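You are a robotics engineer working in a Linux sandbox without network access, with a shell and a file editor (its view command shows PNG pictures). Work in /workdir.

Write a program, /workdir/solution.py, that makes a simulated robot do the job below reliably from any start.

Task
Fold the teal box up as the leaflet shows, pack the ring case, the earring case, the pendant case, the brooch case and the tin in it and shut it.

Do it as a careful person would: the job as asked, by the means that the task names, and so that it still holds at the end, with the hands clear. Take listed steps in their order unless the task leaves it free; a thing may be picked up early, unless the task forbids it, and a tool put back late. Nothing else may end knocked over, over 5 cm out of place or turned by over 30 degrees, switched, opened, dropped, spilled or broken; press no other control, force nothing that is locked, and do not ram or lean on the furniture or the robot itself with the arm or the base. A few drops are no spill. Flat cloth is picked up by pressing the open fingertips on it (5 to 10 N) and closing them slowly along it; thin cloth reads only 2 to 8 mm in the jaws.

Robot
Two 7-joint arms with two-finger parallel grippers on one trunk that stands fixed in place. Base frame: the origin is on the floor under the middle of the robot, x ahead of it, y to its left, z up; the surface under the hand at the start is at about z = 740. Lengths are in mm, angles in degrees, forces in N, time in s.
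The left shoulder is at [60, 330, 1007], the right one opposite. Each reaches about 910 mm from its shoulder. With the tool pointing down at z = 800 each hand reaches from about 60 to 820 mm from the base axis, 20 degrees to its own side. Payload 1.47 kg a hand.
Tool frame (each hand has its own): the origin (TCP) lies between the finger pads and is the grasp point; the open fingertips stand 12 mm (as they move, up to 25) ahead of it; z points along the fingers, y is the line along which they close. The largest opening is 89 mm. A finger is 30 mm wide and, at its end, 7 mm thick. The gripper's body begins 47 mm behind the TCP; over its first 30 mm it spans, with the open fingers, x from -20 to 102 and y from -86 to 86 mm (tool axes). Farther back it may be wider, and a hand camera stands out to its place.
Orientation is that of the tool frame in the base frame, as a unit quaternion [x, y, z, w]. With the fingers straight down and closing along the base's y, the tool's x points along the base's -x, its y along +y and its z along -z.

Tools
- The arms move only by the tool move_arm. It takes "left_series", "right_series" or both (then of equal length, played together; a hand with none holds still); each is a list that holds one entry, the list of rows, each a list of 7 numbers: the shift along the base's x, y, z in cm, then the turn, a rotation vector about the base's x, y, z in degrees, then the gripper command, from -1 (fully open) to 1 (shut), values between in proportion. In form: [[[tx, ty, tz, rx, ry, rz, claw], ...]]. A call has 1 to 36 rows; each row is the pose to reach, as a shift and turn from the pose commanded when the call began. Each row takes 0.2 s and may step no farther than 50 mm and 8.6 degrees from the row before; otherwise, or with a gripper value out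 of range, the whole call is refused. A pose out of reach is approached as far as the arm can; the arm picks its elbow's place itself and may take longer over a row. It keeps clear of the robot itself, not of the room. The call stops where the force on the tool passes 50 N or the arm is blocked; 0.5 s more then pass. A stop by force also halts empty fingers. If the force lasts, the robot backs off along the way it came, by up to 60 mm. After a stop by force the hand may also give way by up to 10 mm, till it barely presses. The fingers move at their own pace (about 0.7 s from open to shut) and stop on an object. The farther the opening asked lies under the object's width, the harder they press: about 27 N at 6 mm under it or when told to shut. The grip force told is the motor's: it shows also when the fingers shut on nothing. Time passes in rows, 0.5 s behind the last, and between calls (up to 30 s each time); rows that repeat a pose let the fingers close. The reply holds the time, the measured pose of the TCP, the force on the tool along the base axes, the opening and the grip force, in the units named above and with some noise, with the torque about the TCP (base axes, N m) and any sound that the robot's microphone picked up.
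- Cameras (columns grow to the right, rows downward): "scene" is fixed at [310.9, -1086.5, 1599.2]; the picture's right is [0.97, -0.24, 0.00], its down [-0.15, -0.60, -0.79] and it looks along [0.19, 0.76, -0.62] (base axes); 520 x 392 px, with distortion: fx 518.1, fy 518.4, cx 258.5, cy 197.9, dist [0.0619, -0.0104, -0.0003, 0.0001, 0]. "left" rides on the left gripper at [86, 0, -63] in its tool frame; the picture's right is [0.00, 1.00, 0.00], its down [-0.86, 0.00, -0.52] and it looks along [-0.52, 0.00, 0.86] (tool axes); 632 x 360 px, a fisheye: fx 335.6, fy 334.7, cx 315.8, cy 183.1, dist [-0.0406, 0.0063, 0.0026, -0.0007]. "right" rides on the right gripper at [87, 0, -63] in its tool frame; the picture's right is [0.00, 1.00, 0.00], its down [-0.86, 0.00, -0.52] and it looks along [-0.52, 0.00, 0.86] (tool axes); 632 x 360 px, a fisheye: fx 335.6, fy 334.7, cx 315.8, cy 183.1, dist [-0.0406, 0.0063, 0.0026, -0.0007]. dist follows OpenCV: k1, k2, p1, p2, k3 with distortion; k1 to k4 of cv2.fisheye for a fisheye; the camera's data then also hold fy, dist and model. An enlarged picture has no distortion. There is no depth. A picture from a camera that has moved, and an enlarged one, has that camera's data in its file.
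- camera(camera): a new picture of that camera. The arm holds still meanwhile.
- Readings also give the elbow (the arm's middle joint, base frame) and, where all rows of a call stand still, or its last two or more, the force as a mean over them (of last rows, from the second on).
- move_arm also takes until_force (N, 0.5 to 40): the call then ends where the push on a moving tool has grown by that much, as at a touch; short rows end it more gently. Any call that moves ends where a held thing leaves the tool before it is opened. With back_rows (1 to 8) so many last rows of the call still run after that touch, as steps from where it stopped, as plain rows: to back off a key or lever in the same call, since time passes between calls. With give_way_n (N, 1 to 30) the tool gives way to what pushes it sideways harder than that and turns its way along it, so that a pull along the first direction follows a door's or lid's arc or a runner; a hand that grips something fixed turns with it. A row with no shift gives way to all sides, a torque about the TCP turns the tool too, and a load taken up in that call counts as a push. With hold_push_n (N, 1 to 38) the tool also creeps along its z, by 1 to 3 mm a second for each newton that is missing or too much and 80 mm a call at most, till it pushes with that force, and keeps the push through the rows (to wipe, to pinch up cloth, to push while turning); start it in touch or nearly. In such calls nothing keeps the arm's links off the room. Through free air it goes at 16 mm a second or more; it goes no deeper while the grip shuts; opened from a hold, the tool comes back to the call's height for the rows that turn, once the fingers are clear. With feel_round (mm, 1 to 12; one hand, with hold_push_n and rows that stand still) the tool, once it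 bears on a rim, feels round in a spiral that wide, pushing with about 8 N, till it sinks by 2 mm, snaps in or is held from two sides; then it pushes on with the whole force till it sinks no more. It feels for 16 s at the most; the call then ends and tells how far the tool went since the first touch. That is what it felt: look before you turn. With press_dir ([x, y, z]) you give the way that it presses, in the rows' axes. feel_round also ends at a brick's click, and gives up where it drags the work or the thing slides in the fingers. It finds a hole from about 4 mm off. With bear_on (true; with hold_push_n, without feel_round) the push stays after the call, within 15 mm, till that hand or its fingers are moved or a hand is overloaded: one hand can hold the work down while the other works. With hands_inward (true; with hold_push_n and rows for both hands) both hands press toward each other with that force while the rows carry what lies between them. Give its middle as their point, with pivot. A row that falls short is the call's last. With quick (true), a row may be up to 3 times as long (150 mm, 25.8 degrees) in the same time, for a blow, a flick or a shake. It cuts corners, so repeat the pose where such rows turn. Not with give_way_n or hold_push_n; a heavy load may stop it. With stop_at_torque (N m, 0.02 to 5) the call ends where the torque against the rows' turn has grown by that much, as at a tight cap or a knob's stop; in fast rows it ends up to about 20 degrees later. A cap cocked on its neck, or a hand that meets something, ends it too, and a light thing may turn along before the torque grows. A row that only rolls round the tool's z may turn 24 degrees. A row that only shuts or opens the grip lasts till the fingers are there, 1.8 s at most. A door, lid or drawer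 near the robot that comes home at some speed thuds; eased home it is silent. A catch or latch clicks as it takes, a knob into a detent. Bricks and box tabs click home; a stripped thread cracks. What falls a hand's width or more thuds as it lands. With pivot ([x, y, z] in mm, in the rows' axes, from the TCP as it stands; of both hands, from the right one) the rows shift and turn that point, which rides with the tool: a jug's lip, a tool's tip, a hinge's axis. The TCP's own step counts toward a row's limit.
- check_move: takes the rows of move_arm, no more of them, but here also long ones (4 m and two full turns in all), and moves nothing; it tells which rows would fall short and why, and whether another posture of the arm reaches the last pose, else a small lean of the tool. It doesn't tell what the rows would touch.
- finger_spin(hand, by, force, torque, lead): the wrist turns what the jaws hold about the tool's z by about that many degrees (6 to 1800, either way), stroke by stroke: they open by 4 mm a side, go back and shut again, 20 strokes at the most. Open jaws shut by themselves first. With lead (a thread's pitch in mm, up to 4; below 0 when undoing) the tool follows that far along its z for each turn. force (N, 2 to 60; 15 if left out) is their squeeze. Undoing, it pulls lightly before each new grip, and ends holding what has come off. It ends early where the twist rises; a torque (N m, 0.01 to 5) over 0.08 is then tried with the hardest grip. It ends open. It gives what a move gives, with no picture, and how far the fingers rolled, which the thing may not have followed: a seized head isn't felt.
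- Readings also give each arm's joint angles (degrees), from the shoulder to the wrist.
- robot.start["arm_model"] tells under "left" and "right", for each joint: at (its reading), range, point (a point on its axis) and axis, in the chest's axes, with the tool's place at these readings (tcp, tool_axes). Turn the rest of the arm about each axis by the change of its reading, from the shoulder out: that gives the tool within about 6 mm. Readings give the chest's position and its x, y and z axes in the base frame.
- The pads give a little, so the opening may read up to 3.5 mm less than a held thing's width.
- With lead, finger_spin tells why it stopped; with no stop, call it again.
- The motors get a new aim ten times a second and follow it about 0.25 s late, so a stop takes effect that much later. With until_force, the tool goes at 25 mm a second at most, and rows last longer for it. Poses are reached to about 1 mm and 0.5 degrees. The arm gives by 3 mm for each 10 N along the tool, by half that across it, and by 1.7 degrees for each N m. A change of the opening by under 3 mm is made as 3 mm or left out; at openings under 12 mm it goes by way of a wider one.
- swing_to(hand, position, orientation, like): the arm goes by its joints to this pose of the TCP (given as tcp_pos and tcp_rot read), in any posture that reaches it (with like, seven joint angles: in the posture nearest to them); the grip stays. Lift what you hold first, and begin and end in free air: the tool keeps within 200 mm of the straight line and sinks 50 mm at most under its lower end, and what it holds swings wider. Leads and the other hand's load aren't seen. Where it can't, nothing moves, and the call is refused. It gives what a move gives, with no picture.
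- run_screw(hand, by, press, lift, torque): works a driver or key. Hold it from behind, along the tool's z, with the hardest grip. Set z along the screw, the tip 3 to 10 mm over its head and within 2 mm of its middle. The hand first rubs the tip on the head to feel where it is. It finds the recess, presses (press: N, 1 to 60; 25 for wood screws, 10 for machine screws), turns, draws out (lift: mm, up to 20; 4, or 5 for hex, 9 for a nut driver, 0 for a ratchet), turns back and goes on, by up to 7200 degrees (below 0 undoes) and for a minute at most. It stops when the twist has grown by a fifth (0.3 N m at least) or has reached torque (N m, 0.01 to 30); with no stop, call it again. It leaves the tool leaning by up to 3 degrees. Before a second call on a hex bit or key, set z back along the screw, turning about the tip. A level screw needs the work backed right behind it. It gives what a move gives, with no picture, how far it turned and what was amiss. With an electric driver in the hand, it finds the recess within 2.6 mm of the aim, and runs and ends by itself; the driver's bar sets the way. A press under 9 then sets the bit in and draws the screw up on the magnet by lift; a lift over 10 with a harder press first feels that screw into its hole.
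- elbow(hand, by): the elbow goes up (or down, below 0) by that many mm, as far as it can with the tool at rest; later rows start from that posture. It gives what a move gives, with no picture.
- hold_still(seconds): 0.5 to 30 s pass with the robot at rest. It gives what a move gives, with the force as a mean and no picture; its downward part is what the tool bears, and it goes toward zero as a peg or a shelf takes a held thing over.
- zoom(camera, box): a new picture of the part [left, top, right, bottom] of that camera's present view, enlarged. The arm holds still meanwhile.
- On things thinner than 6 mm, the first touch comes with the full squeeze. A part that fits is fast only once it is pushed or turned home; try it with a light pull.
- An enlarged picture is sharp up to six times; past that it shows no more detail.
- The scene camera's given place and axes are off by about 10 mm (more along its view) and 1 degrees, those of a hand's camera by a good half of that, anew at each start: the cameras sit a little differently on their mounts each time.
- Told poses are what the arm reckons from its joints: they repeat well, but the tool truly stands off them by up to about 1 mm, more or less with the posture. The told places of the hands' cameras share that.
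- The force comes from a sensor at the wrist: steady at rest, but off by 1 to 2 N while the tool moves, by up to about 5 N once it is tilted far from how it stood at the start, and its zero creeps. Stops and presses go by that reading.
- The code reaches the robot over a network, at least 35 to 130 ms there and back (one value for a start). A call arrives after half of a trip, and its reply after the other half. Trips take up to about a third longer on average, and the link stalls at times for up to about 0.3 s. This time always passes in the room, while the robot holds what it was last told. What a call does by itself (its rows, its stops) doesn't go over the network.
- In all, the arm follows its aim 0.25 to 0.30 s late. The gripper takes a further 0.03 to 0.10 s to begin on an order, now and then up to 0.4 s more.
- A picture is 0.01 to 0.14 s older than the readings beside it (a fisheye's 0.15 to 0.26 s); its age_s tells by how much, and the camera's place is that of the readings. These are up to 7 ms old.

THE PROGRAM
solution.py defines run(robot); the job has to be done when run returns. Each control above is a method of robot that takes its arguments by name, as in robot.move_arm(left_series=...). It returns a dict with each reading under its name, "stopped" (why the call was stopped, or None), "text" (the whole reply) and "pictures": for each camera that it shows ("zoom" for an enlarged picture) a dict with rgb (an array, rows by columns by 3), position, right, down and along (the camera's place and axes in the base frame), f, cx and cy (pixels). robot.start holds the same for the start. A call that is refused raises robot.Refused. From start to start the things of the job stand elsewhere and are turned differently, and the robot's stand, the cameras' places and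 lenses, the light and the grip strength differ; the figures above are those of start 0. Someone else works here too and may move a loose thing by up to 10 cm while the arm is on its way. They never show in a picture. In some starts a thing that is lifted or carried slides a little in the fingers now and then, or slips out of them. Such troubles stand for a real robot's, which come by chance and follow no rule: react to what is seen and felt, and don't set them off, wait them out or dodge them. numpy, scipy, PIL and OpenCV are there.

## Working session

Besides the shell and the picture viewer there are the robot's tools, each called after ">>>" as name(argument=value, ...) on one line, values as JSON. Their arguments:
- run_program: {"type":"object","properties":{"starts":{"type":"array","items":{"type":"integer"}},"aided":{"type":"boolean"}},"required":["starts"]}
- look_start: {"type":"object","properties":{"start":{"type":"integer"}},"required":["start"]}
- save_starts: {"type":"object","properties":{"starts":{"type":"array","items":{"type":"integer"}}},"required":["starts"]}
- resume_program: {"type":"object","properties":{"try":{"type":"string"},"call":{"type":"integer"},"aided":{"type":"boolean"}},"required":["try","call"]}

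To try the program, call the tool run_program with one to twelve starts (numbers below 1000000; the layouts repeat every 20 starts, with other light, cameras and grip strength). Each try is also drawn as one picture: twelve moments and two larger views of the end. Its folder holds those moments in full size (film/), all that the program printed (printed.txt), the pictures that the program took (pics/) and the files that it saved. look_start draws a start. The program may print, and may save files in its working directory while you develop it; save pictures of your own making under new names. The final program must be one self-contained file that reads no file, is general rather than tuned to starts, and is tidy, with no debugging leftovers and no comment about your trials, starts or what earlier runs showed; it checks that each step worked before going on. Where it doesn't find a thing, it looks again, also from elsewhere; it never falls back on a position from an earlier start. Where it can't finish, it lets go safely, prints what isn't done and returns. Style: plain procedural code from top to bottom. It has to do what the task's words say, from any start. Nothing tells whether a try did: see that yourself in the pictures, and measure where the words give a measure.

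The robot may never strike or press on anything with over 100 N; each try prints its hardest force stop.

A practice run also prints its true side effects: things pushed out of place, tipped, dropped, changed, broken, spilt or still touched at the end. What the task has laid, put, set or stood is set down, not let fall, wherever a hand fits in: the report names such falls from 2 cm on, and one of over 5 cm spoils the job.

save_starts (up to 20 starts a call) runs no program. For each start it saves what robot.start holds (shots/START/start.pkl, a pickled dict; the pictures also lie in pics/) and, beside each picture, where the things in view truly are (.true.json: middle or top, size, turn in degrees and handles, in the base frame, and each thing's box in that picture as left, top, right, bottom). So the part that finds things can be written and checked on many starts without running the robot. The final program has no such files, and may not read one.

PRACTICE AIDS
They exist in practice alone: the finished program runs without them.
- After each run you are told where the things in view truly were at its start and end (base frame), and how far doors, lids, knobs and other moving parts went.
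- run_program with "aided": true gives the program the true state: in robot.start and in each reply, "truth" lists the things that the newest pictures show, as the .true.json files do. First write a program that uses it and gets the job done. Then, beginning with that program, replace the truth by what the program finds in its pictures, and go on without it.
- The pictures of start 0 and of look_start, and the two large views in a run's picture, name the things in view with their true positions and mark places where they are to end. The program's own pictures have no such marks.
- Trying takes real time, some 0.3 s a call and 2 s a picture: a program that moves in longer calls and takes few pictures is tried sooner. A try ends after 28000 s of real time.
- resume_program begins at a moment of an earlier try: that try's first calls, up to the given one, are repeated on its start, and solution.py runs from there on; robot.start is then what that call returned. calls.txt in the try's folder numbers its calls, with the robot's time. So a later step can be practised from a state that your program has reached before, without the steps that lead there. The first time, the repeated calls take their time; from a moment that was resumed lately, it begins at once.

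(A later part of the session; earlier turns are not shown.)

View /workdir/v/m.png

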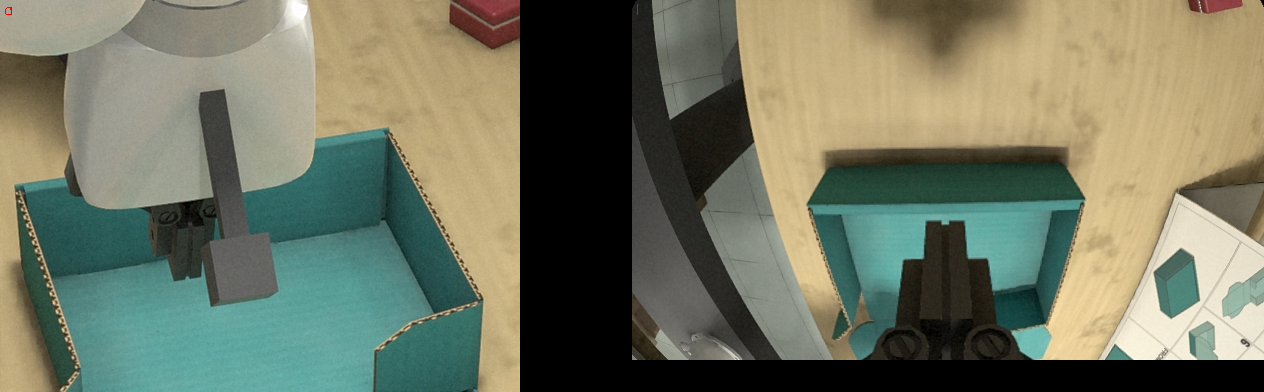

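```bash
cd /workdir; ls; ls dev; cat dev/lib0.py
```

```text
dev
pics
runs
shots
solution.py
start0
v
L
e1.py
e10.py
e11.py
e12.py
e13.py
e14.py
e15.py
e16.py
e2.py
e3.py
e4.py
e5.py
e6.py
e7.py
e8.py
e9.py
lib0.py
lib1.py
lib2.py
lib3.py
m.py
rect.py
import numpy as np, cv2, pickle
from scipy.spatial.transform import Rotation as Rot
S={}
H=('left','right')
def init(robot):
    S['robot']=robot; S['r']=robot.start; S['log']=[]
    S['cmd']={h:meas(h) for h in H}
    S['claw']={h:(-1.0 if robot.start[h+'_finger_gap']>85 else 1.0) for h in H}
def meas(h):
    r=S['r']; return np.array(r[h+'_tcp_pos'],float),Rot.from_quat(r[h+'_tcp_rot']).as_matrix()
def unit(v):
    v=np.array(v,float); return v/np.linalg.norm(v)
def rot(axis,deg): return Rot.from_rotvec(unit(axis)*np.radians(deg)).as_matrix()
def frame(z,x):
    z=unit(z); x=np.array(x,float); x=unit(x-z*(x@z)); return np.column_stack([x,np.cross(z,x),z])
DOWN=frame([0,0,-1],[-1,0,0])
def report(tag=''):
    r=S['r']
    print(f"[{tag}] t={r['time']} stop={r['stopped']}",*[f"| {h[0]} p={r[h+'_tcp_pos']} F={r[h+'_contact_force']} gap={r[h+'_finger_gap']}" for h in H])
def move(left=None,right=None,step=40,turn=7,tag=None,**kw):
    """lists of (pos,R,claw[,nrows]) waypoints, same length"""
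    W={h:w for h,w in (('left',left),('right',right)) if w is not None}
    W={h:([w] if isinstance(w,tuple) else w) for h,w in W.items()}
    n=len(next(iter(W.values())))
    rows={h:[] for h in W}; cur={h:(*S['cmd'][h],S['claw'][h]) for h in W}
    for i in range(n):
        k=1; tgt={}
        for h in W:
            w=W[h][i]; p0,R0,c0=cur[h]
            p=p0 if w[0] is None else np.array(w[0],float); R=R0 if w[1] is None else w[1]; c=c0 if w[2] is None else w[2]
            tgt[h]=(p,R,c)
            k=max(k,int(np.ceil(np.linalg.norm(p-p0)/step-1e-6)),int(np.ceil(np.degrees(Rot.from_matrix(R@R0.T).magnitude())/turn-1e-6)),w[3] if len(w)>3 else 1)
        for h in W:
            p0,R0,c0=cur[h]; p,R,c=tgt[h]; rv=Rot.from_matrix(R@R0.T).as_rotvec()
            for j in range(1,k+1): rows[h].append((p0+(p-p0)*j/k,Rot.from_rotvec(rv*j/k).as_matrix()@R0,c))
            cur[h]=tgt[h]
    N=len(next(iter(rows.values())))
    for a in range(0,N,36):
        args={}
        for h in W:
            p0,R0=S['cmd'][h]
            args[h+'_series']=[[[*map(float,(p-p0)/10),*map(float,np.degrees(Rot.from_matrix(R@R0.T).as_rotvec())),float(c)] for p,R,c in rows[h][a:a+36]]]
        r=S['r']=S['robot'].move_arm(**args,**kw)
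        for h in W:
            p,R,c=rows[h][a:a+36][-1]; S['claw'][h]=c
            S['cmd'][h]=meas(h) if (r['stopped'] or kw.get('hold_push_n') or kw.get('give_way_n')) else (p,R)
            if len(rows[h])>1 and np.allclose(rows[h][-1][0],rows[h][-2][0]) and a+36>=N and np.linalg.norm(meas(h)[0]-S['cmd'][h][0])>3.5+np.linalg.norm(r[h+'_contact_force']):
                print('   RESYNC',h,(meas(h)[0]-S['cmd'][h][0]).round(1),r[h+'_contact_force']); S['cmd'][h]=meas(h)
        for ln in r['text'].split('\n'):
            if not ln.startswith(('time','left_','right_','chest','left joints','right joints','stops so','stopped in')) and ln.strip(): print('   TXT',ln[:200])
        if r['stopped']: break
    if tag is not None: report(tag)
    return r
def shot(cam,name=None,box=None):
    r=S['robot'].camera(camera=cam) if box is None else S['robot'].zoom(camera=cam,box=[int(b) for b in box])
    p=r['pictures'][cam if box is None else 'zoom']
    if name:
        cv2.imwrite(name+'.png',p['rgb'][:,:,::-1]); pickle.dump((p,{k:v for k,v in S['r'].items() if k!='pictures'},r.get('truth')),open(name+'.pkl','wb'))
    S['truth']=r.get('truth')
    return p
def project(p,X):
    X=np.atleast_2d(X)-p['position']; x,y,z=X@p['right'],X@p['down'],X@p['along']
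    if p.get('model')=='fisheye':
        r=np.hypot(x,y)+1e-9; t=np.arctan2(r,z); k=p['dist']; d=t*(1+k[0]*t**2+k[1]*t**4+k[2]*t**6+k[3]*t**8)
        u,v=x/r*d,y/r*d
    else:
        u,v=x/z,y/z
        if 'dist' in p:
            k=p['dist']; r2=u*u+v*v; f=1+k[0]*r2+k[1]*r2**2+k[4]*r2**3
            u,v=u*f+2*k[2]*u*v+k[3]*(r2+2*u*u),v*f+k[2]*(r2+2*v*v)+2*k[3]*u*v
    return np.column_stack([p['cx']+p['f']*u,p['cy']+p.get('fy',p['f'])*v])
def zoom_at(cam,p,X,half,name=None):
    u,v=project(p,X)[0]; h,w=p['rgb'].shape[:2]; hy=half*h/w
    u=np.clip(u,half,w-half); v=np.clip(v,hy,h-hy)
    return shot(cam,name,[u-half,v-hy,u+half,v+hy])
def look_pose(campos,target,xhint):
    """tool pose that puts the hand camera at campos looking at target; tool x leans toward xhint"""
    A=frame(np.array(target,float)-campos,xhint)
    R=A@frame([-0.517,0,0.856],[1,0,0]).T
    return np.array(campos,float)-R@[86,0,-63],R
def truth():
    return {t['name']:t for t in (S.get('truth') or S['r'].get('truth') or [])}
```

```bash
cd /workdir; cat dev/lib1.py dev/lib2.py dev/lib3.py
```

```text
JP=np.array([[0,0,0],[0,0,0],[0,0,293],[52.5,0,293],[-25,0,635.5],[-25,0,635.5],[-101,0,732.5],[-101,0,882.3]],float)
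JR=np.array([[-175,175],[-116,118],[-175,175],[-3,181],[-175,175],[-95,178],[-175,175]],float)
SG={'left':1,'right':-1}
def fk(h,q):
    R=np.eye(3); p=np.array([60,330.*SG[h],1007]); P=[];A=[];Rs=[]
    for i in range(7):
        a=np.array([0,1.,0]) if i%2 else np.array([0,0,-1.*SG[h]])
        P.append(p);A.append(R@a); R=R@rot(a,q[i]); Rs.append(R); p=p+R@(JP[i+1]-JP[i])
    return p,R@np.diag([-1.,-1,1]),np.array(P),np.array(A),Rs
def ik(h,pos,R,q0,j3=None,it=80):
    q=np.array(q0,float)
    for _ in range(it):
        p,Rq,P,A,_r=fk(h,q)
        e=np.r_[pos-p,300*Rot.from_matrix(R@Rq.T).as_rotvec()]
        J=np.vstack([np.cross(A,p-P).T,300*A.T])
        if j3 is not None:
            J=np.vstack([J,[0,0,100,0,0,0,0]]); e=np.r_[e,100*np.radians(j3-q[2])]
        if np.abs(e).max()<.05: break
        d=np.degrees(J.T@np.linalg.solve(J@J.T+25*np.eye(len(e)),e))
        q=np.clip(q+d*min(1,20/np.abs(d).max()),JR[:,0],JR[:,1])
    return q,np.abs(e[:6]).max()
def posture(h,pos,R,j3=0):
    best=None
    d=np.array(pos)-R[:,2]*200-[60,330*SG[h],0]
    for j7 in (-140,-50,50,140):
        q,e=ik(h,np.array(pos,float),R,[-SG[h]*np.degrees(np.arctan2(d[1],d[0])),0,j3,120,0,65,j7],j3)
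        c=e+max(0,abs(q[6])-150)*.01+abs(q[4])*.001
        if best is None or c<best[0]: best=(c,q,e)
    return best[1],best[2]
def swing(h,pos,R,j3=0,tag=None):
    q,e=posture(h,pos,R,j3)
    S['r']=S['robot'].swing_to(hand=h,position=[float(x) for x in pos],orientation=[float(x) for x in Rot.from_matrix(R).as_quat()],like=[float(x) for x in q])
    S['cmd'][h]=(np.array(pos,float),R)
    if tag: report(tag); print('   want',q.round(0),round(e,1),'got',S['r'][h+'_joint angles'],S['r'][h+'_elbow'])
Z=np.array([0,0,1.])
def setbox():
    T=truth(); b=T['teal box']
    a=np.radians(b['yaw']-180)
    ws=[t for n,t in T.items() if n in('teal box lid','teal box inner wall','teal box lid flap') and abs(t['now'])<1]
    if ws:
        w=max(ws,key=lambda t:np.linalg.norm(np.subtract(t['centre'],b['centre']))); d=np.subtract(w['centre'],b['centre'])*(1 if 'inner' in w['name'] else -1)
        a=np.arctan2(-d[0],d[1])
    S['O']=np.array([*b['centre'][:2],740.]); S['U']=np.array([np.cos(a),np.sin(a),0]); S['V']=np.array([-np.sin(a),np.cos(a),0])
def B(u,v,z): return S['O']+u*S['U']+v*S['V']+z*Z
def D(u,v,z): return u*S['U']+v*S['V']+z*Z
def loc(X,d=False):
    X=np.array(X)-(0 if d else S['O']); return np.array([X@S['U'],X@S['V'],X[2]])
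def angles(tag='',cam='scene',name=None):
    shot(cam,name); T=truth()
    print('  ANG',tag,{n[9:]:t['now'] for n,t in T.items() if 'now' in t and abs(t['now'])>.4},T.get('teal box',{}).get('centre'),T.get('teal box',{}).get('yaw'),'tilt',T.get('teal box',{}).get('tilt'))
def rep(h,tag=''):
    r=S['r']; print(f"[{tag}] t={r['time']} {h[0]} tcp={loc(r[h+'_tcp_pos']).round(1)} F={loc(r[h+'_contact_force'],1).round(1)} gap={r[h+'_finger_gap']}",r['stopped'] or '')
def snap(name,X=None,half=75):
    zoom_at('scene',S['robot'].start['pictures']['scene'] if 'scene' in S['robot'].start.get('pictures',{}) else S.setdefault('sc',None) or S.__setitem__('sc',shot('scene')) or S['sc'],B(0,0,30) if X is None else X,half,name)
    T=truth()
    print('  ANG',name,{n[9:]:t['now'] for n,t in T.items() if 'now' in t and abs(t['now'])>.4},T.get('teal box',{}).get('centre'),T.get('teal box',{}).get('yaw'),'tilt',T.get('teal box',{}).get('tilt'))
def print(*a,**k):
    with open('log.txt','a') as f: f.write(' '.join(str(x) for x in a)+'\n')
def mf(h): return np.array(S['r'].get(h+'_mean force',S['r'][h+'_contact_force']))
def rep(h,tag=''):
    r=S['r']; print(f"[{tag}] t={r['time']} {h[0]} tcp={loc(r[h+'_tcp_pos']).round(1)} F={loc(mf(h)-S.get('F0'+h,0),1).round(1)} gap={r[h+'_finger_gap']}",(r['stopped'] or '')[:70])
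def go(h,p,R=None,c=None,n=1,settle=2,**kw):
    return move(**{h:[(p,R,c,n)]+[(None,None,None,settle)]*(settle>0)},**kw)
def zero(h):
    move(**{h:[(None,None,None,3)]}); S['F0'+h]=mf(h)
def force(h): return mf(h)-S.get('F0'+h,0)
np.set_printoptions(suppress=True,linewidth=200)
FH,BH='left','right'
def gap_of(c): return 44.45*(1-c)
def claw_of(g): return 1-g/44.45
def reach(g): return -30+np.sqrt(55**2-(g/2-8.6)**2)
def tip(h):
    p,R=meas(h); return loc(p+reach(S['r'][h+'_finger_gap'])*R[:,2])
def Fl(h): return loc(force(h),1)
def tool(z,x): return frame(D(*z),D(*x))
def at(t,R,g=0,n=1): return (B(*t)-reach(g)*R[:,2],R,claw_of(g),n)
def to(h,*w,**kw): return move(**{h:list(w)},**kw)
STILL=(None,None,None,2)
def nudge(h,d,settle=2): return go(h,S['cmd'][h][0]+D(*d),settle=settle)
def down(h,t,R,g=0,f=8):
    r=to(h,at(t,R,g),until_force=f,step=5)
    if r['stopped']: rep(h,'DOWN STOPPED')
    return not r['stopped']
def resync():
    shot('scene'); setbox(); b=truth()['teal box']; print('  box',b['centre'],b['yaw'],b['tilt'])
def state(tag=''):
    T={}
    for c in ('scene','left','right'): shot(c); T.update(truth())
    print('  STATE',tag,{n[9:]:t['now'] for n,t in T.items() if 'now' in t and abs(t['now'])>.9},T['teal box']['centre'],T['teal box']['yaw'],T['teal box']['tilt'])
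def tr(name):
    for c in ('scene','left','right'):
        shot(c); T=truth()
        if 'teal box '+name in T: return T['teal box '+name]['now']
def lean(h,u,v,R,lat=(0,0),N=35):
    low=3+np.abs(R[2,:2])@[15,7]
    to(h,at((u,v,95),R)); to(h,at((u,v,low+20),R),step=20); down(h,(u,v,low+2),R); zero(h)
    for want in (5,14,24,N,N,N):
        F=Fl(h); e=np.array([*(np.array(lat)*want/N-F[:2]),want-F[2]])
        if want==N and np.abs(e).max()<3: break
        nudge(h,-e*[.6,.6,.35]-[0,0,2*(F[2]<1)])
    rep(h,'lean')
def unlean(h,up=90):
    p,R=meas(h); to(h,(p+Z*2,R,None,3),(p+Z*up,R,None))
def cs(a): return np.cos(np.radians(a)),np.sin(np.radians(a))
def seat(h,hinge,out,L,R,N):
    """fingertip on the table, pushing on the free edge"""
    p=hinge+out*(L+12); p[2]=0
    to(h,at(p+[0,0,tip(h)[2]],R),at(p+[0,0,14],R),step=20); down(h,p+[0,0,2],R); zero(h)
    for i in range(8):
        nudge(h,(0,0,-1.2))
        if Fl(h)[2]>1.5: break
    for i in range(12):
        F=Fl(h); n=F@out
        if n>N-1.5: break
        nudge(h,-out*np.clip((N-n)*.6,1,5)+[0,0,.25*(F[2]-2)])
    rep(h,'seat')
def lift(h,out,L,a0,a1,N,T=4):
    e=lambda a:out*cs(a)[0]+Z*cs(a)[1]
    C=np.array([.65,.65,.3]); p0=S['cmd'][h][0]; F0=Fl(h); c0=tip(h)
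    to(h,*[(p0+D(*(L*(e(a)-e(a0))-C*(N*e(a)-T*min(1,(a-a0)/15)*e(a+90)-F0))),None,None) for a in np.linspace(a0,a1,7)[1:]],STILL)
    r=tip(h)-c0+L*e(a0); a=np.degrees(np.arctan2(r[2],r@out)); F=Fl(h)
    print(f'  lift a={a:.1f} r={np.linalg.norm(r):.1f} N={F@e(a):.1f} T={-F@e(a+90):.1f}')
    return a,np.linalg.norm(F)
def letgo(h,out,d=30):
    p,_=meas(h); to(h,(p+D(*out)*3,None,None,1),(p+D(*out)*d,None,None,3))
def side(h,su,R,name,dwell=0):
    out=np.array([su,0,0.]); hinge=np.array([su*101.5,(30 if h==FH else -30),1.5])
    to(h,at(hinge+out*70+Z*60,R))
    seat(h,hinge,out,58,R,14); lift(h,out,58,0,36,14); print('   ',tr(name)); letgo(h,out,22); a0=tr(name); print('  rest',a0)
    seat(h,hinge,out,58,R,7); c=tip(h); a,f=lift(h,out,58,a0,60,7); print('   ',tr(name))
    r=50
    def P(a):
        c,s=cs(a); return hinge+out*((58 if a<90 else r)*c+1.5*s+7)+Z*(58*s-8 if a<90 else r*s-1.5*c)
    to(h,*[at(P(a),R) for a in np.arange(68,124,7.5)],at(P(123),R),STILL); print('  over',Fl(h).round(1),tr(name))
    if dwell: S['r']=S['robot'].hold_still(seconds=dwell); print('  dwell',Fl(h).round(1))
    to(h,at(P(105),R),at(P(90)+Z*3,R),at(P(90)+out*40+Z*8,R),at(P(90)+out*40+Z*50,R),step=15); print('  rest',tr(name))
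def ear(h,su,sv,R,name):
    P=lambda u,v,z=30:at((su*u,sv*(78.3+v),z),R)
    to(h,P(150,45,100)); down(h,(su*150,sv*123.3,30),R); zero(h)
    for u,v in ((90,45),(72,32),(68,12),(70,-12),(74,-24)):
        to(h,P(u,v),STILL,step=10); print('  ear',u,v,Fl(h).round(1),tr(name),tr(name.split()[0]+' side'))
    to(h,P(68,10),P(62,50),P(62,50,100),step=15); print('  rest',tr(name))
def raw(h,tag=''):
    r=S['r']; R=meas(h)[1]
    print(f"  {tag} tip={tip(h).round(1)} cmdtip={loc(S['cmd'][h][0]+reach(r[h+'_finger_gap'])*S['cmd'][h][1][:,2]).round(1)} F={loc(mf(h),1).round(1)} M={loc(r[h+'_moment'],1).round(2)} gap={r[h+'_finger_gap']} q={np.round(r[h+'_joint angles']).astype(int).tolist()}")
def allang(tag='',cams=('scene','left','right')):
    T={}
    for c in cams: shot(c); T.update(truth())
    ab=lambda n:''.join(w[0] for w in n[9:].split())
    b=T.get('teal box')
    print('   A',tag,' '.join(f"{ab(n)}={t['now']:.0f}" for n,t in sorted(T.items()) if 'now' in t and abs(t['now'])>.9),*( (loc(b['centre'])[:2].round(0),b['yaw'],b['tilt']) if b else ()))
    return {ab(n):t['now'] for n,t in T.items() if 'now' in t}
def free(h,up=90):
    p,R=meas(h); to(h,(S['cmd'][h][0]+Z*30,R,None,4),(None,None,None,3)); S['cmd'][h]=meas(h); to(h,(meas(h)[0]+Z*(up-20),R,None),STILL)
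def side(h,su,R,name,fmax=14):
    out=np.array([su,0,0.]); hinge=np.array([su*101.5,(35 if h==FH else -35),1.5])
    to(h,at(hinge+out*70+Z*100,R),at(hinge+out*70+Z*60,R))
    seat(h,hinge,out,58,R,14); lift(h,out,58,0,36,14); letgo(h,out,22)
    seat(h,hinge,out,58,R,7); a,f=lift(h,out,58,12,60,7)
    r=50
    def P(a):
        c,s=cs(a); return hinge+out*((58 if a<90 else r)*c+1.5*s+7)+Z*(58*s-8 if a<90 else r*s-1.5*c)
    to(h,*[at(P(a),R) for a in np.arange(68,140,7.5)],at(P(142),R),STILL)
    for a in np.arange(146,175,4):
        c,s=cs(a); n=Fl(h)@(out*s-Z*c); print('  over',a-4,n.round(1),Fl(h).round(1),tr(name))
        if n>fmax: break
        to(h,at(P(a),R),STILL)
    to(h,*[at(P(b),R) for b in np.arange(a-10,85,-9)],at(P(90)+Z*3+out*15,R),at(P(90)+out*40+Z*8,R),at(P(90)+out*40+Z*50,R),step=15); allang('side rest')
def ear(h,su,sv,lean_,name):
    R=tool((np.tan(np.radians(lean_)),-sv*.3,-1),(0,sv,0))
    P=lambda u,v,z=14:at((su*u,sv*(78.3+v),z),R)
    to(h,P(146,62,100),P(146,62,70)); down(h,(su*146,sv*140.3,14),R); zero(h)
    for w in (((108,62),),((95,60),),((84,54),(74,45),(66,33),(62,15)),((66,-8),(72,-26))):
        to(h,*[P(*p) for p in w],STILL,step=10); print('  ear',w[-1],Fl(h).round(1),tr(name),tr(name.split()[0]+' side'))
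    to(h,P(64,0),P(60,30),P(56,50),P(56,50,100),step=12); print('  rest',tr(name),tr(name.split()[0]+' side'))
PROF=np.array([[0,0],[-7,0],[-14,10],[-14,40.]])
def pad(phi,th,r):
    """(v,z) of the leading finger's pad corner when it bears on the inner wall"""
    wt=np.interp(th,[0,60,110,180],[0,13,20,90])
    T=np.array([81.5,1.5])+58.3*np.array(cs(phi))+6.7*np.array(cs(phi+wt))
    a=phi+th; e=np.array(cs(a)); n=np.array([e[1],-e[0]])
    if a<90: return T+57*e+1.5*n+[14,-13]
    k=np.argmin(PROF@n); return T+r*e+n*(1.5-PROF[k]@n)-e*(np.array([-4,0])@e)
def frontup(h):
    R=tool((0,.05,-1),(1,0,0)); out=np.array([0,1.,0]); hinge=np.array([0,145,1.5])
    to(h,at((0,215,110),R),at(hinge+out*70+Z*60,R))
    seat(h,hinge,out,58.5,R,16); lift(h,out,58.5,0,40,16,5); letgo(h,out,22)
    seat(h,hinge,out,58.5,R,8); lift(h,out,58.5,12,60,8,5)
    R=tool((0,0,-1),(1,0,0))
    to(h,*[at((0,*pad(phi,60,47)),R) for phi in np.arange(8,86,7)],STILL); rep(h,'front up'); allang()
def a1(tag=''):
    shot('scene'); T=truth(); g=lambda n:T.get('teal box '+n,{}).get('now',np.nan)
    fw,wt,iw=g('front wall'),g('wall top'),g('inner wall')
    P=np.array([81.5,1.5])+58.3*np.array(cs(fw))+6.7*np.array(cs(fw+wt))+59.5*np.array(cs(fw+wt+iw))
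    print('    ',tag,fw,wt,iw,'tab',P.round(1),g('left side'),g('right side'),T.get('teal box',{}).get('tilt'))
```

```bash
cd /workdir; cat dev/e12.py; echo ------; cat dev/e13.py; echo ------; cat dev/e15.py; echo -----; cat dev/e16.py; cat dev/L; cat dev/m.py; cat dev/rect.py
```

```text
def run(robot):
    init(robot); setbox()
    RF=tool((0,-.3,-1),(0,1,0)); RB=tool((0,.3,-1),(0,-1,0))
    VF=tool((0,0,-1),(0,1,0)); VB=tool((0,0,-1),(0,-1,0))
    swing(FH,B(0,150,200),RF,0); swing(BH,B(0,-60,200),RB,0)
    move(left=(None,None,1,4),right=(None,None,1,4))
    lean(BH,-20,-55,RB,lat=(-7,0)); resync()
    side(FH,1,tool((.1,0,-1),(0,1,0)),'left side')
    to(FH,at((100,150,110),RF)); unlean(BH); to(BH,at((-100,-100,110),VB))
    lean(FH,20,55,RF,lat=(7,0)); resync()
    side(BH,-1,tool((-.05,0,-1),(0,-1,0)),'right side'); resync()
    ear(BH,-1,-1,0,'right back ear')
    ear(BH,1,-1,5,'left back ear')
    to(BH,at((0,-150,110),RB)); unlean(FH); to(FH,at((0,150,110),RF))
    lean(BH,0,-40,RB,lat=(0,-8)); resync()
    ear(FH,1,1,0,'left front ear')
    ear(FH,-1,1,0,'right front ear')
    frontup(FH); h=FH; R=tool((0,0,-1),(1,0,0))
    for i,(phi,th,r) in enumerate([(90,62,47),(90,75,46),(90,90,45),(90,105,43),(90,120,41),(90,135,39),(90,150,38),(90,165,38),(90,180,38)]):
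        v,z=pad(phi,th,r); g=0 if th<70 else 85-v-(4 if th==180 else 0)
        to(h,at((0,v+g/2,z),R,g,3),STILL); rep(h,f'{phi} {th}'); allang()
        if np.linalg.norm(Fl(h))>30: break
------
def run(robot):
    init(robot); setbox(); resync(); h=FH; R=tool((0,0,-1),(1,0,0))
    for i,(phi,th,r,b) in enumerate([(90,62,47,0),(90,75,46,98),(90,90,45,98),(90,105,44,98),(90,118,43,96),(90,130,42,88),(90,142,41,85),(90,154,40,84),(90,166,40,83),(90,180,40,82),(90,180,40,80)]):
        v,z=pad(phi,th,r); g=0 if th<70 else b-v
        if i==10: v+=4; g=0
        to(h,at((0,v+g/2,z),R,g,3),STILL); rep(h,f'{phi} {th} {v:.0f} {z:.0f} {g:.0f}'); allang()
        if np.linalg.norm(Fl(h))>30: break
    to(h,(None,None,claw_of(30),4)); to(h,(S['cmd'][h][0]+Z*90,None,None)); allang('end')
------
def run(robot):
    init(robot); setbox(); resync(); h=BH
    nudge(h,(0,0,3)); zero(h)
    for i in range(16):
        F=Fl(h); nudge(h,(.6*F[0],.6*F[1],-2.0)); rep(h,f'{i}'); a1()
        if i==6: to(FH,(None,None,claw_of(13),4)); rep(FH); a1('loose')
        if Fl(h)[2]>44: break
    to(FH,(None,None,claw_of(8),4)); rep(FH); a1('tight'); rep(h)
    nudge(h,(0,0,20)); a1('up'); to(FH,(None,None,claw_of(30),4)); a1('open');  nudge(h,(0,0,40)); to(FH,(S['cmd'][FH][0]+Z*90,None,None)); a1('end')
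-----
def run(robot):
    init(robot); setbox(); resync(); h=FH
    free(BH); to(BH,at((-70,-120,150),tool((0,.3,-1),(0,-1,0))))
    R=tool((0,0,-1),(0,1,0))
    to(h,(None,None,1,4),at((0,77,110),R),at((0,77,80),R),STILL); zero(h); down(h,(0,77,66),R,f=5)
    for i in range(16):
        F=Fl(h); nudge(h,(.6*F[0],.6*F[1],-2.0)); rep(h,f'{i}'); a1()
        if Fl(h)[2]>44: break
    print(S['r']['text'])
    nudge(h,(0,0,30)); a1('up'); nudge(h,(0,60,100)); a1('end'); snap('a',B(0,60,30),50); shot('left','l')
#!/bin/bash
cat $(ls -d /workdir/runs/${1}* | tail -1)/log.txt | cut -c1-${2:-230}
import sys,glob,cv2,numpy as np,os
run=sorted(glob.glob('/workdir/runs/*'))[-1] if sys.argv[1]=='.' else glob.glob(f'/workdir/runs/{sys.argv[1]}*')[0]
cols=int(sys.argv[2]); sc=float(sys.argv[3])
fs=[]
for a in sys.argv[4:]: fs+=sorted(glob.glob(f'{run}/{a}.png'),key=os.path.getmtime if not a.startswith(('pics','film')) else None)
ims=[]
for f in fs:
    im=cv2.imread(f); im=cv2.resize(im,None,fx=sc,fy=sc,interpolation=cv2.INTER_AREA); im=(255*(im/255.)**.75).astype(np.uint8)
    cv2.putText(im,os.path.basename(f)[:-4],(3,14),0,.5,(0,0,255),1); ims.append(im)
h=max(i.shape[0] for i in ims);w=max(i.shape[1] for i in ims)
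ims=[np.pad(i,((0,h-i.shape[0]),(0,w-i.shape[1]),(0,0))) for i in ims]
while len(ims)%cols: ims.append(ims[0]*0)
cv2.imwrite('/workdir/v/m.png',np.vstack([np.hstack(ims[i:i+cols]) for i in range(0,len(ims),cols)])); print(run,len(fs))
import sys,pickle,cv2,numpy as np
exec(open('/workdir/dev/lib0.py').read())
def ortho(p,O,U,V,ur,vr,res):
    u=np.arange(ur[0],ur[1],res);v=np.arange(vr[1],vr[0],-res);uu,vv=np.meshgrid(u,v)
    X=np.array(O)+uu.reshape(-1,1)*np.array(U)+vv.reshape(-1,1)*np.array(V)
    q=project(p,X).reshape(*uu.shape,2).astype(np.float32)
    return cv2.remap(np.ascontiguousarray(p['rgb'][:,:,::-1]),q[...,0],q[...,1],cv2.INTER_CUBIC)
def grid(im,ur,vr,res,st=10,lab=20):
    im=im.copy();o=im.copy()
    for u in range(int(np.ceil(ur[0]/st))*st,int(ur[1]),st):
        x=int((u-ur[0])/res);cv2.line(o,(x,0),(x,9999),(0,255,255) if u%lab==0 else (0,160,160),1)
    for v in range(int(np.ceil(vr[0]/st))*st,int(vr[1]),st):
        y=int((vr[1]-v)/res);cv2.line(o,(0,y),(9999,y),(0,255,255) if v%lab==0 else (0,160,160),1)
    im=cv2.addWeighted(im,.8,o,.2,0)
    for u in range(int(np.ceil(ur[0]/lab))*lab,int(ur[1]),lab): cv2.putText(im,str(u),(int((u-ur[0])/res)-8,10),0,.35,(0,0,255),1)
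    for v in range(int(np.ceil(vr[0]/lab))*lab,int(vr[1]),lab): cv2.putText(im,str(v),(0,int((vr[1]-v)/res)+4),0,.35,(0,0,255),1)
    return im
def gam(im,g=.55): return (255*(im/255.)**g).astype(np.uint8)
```

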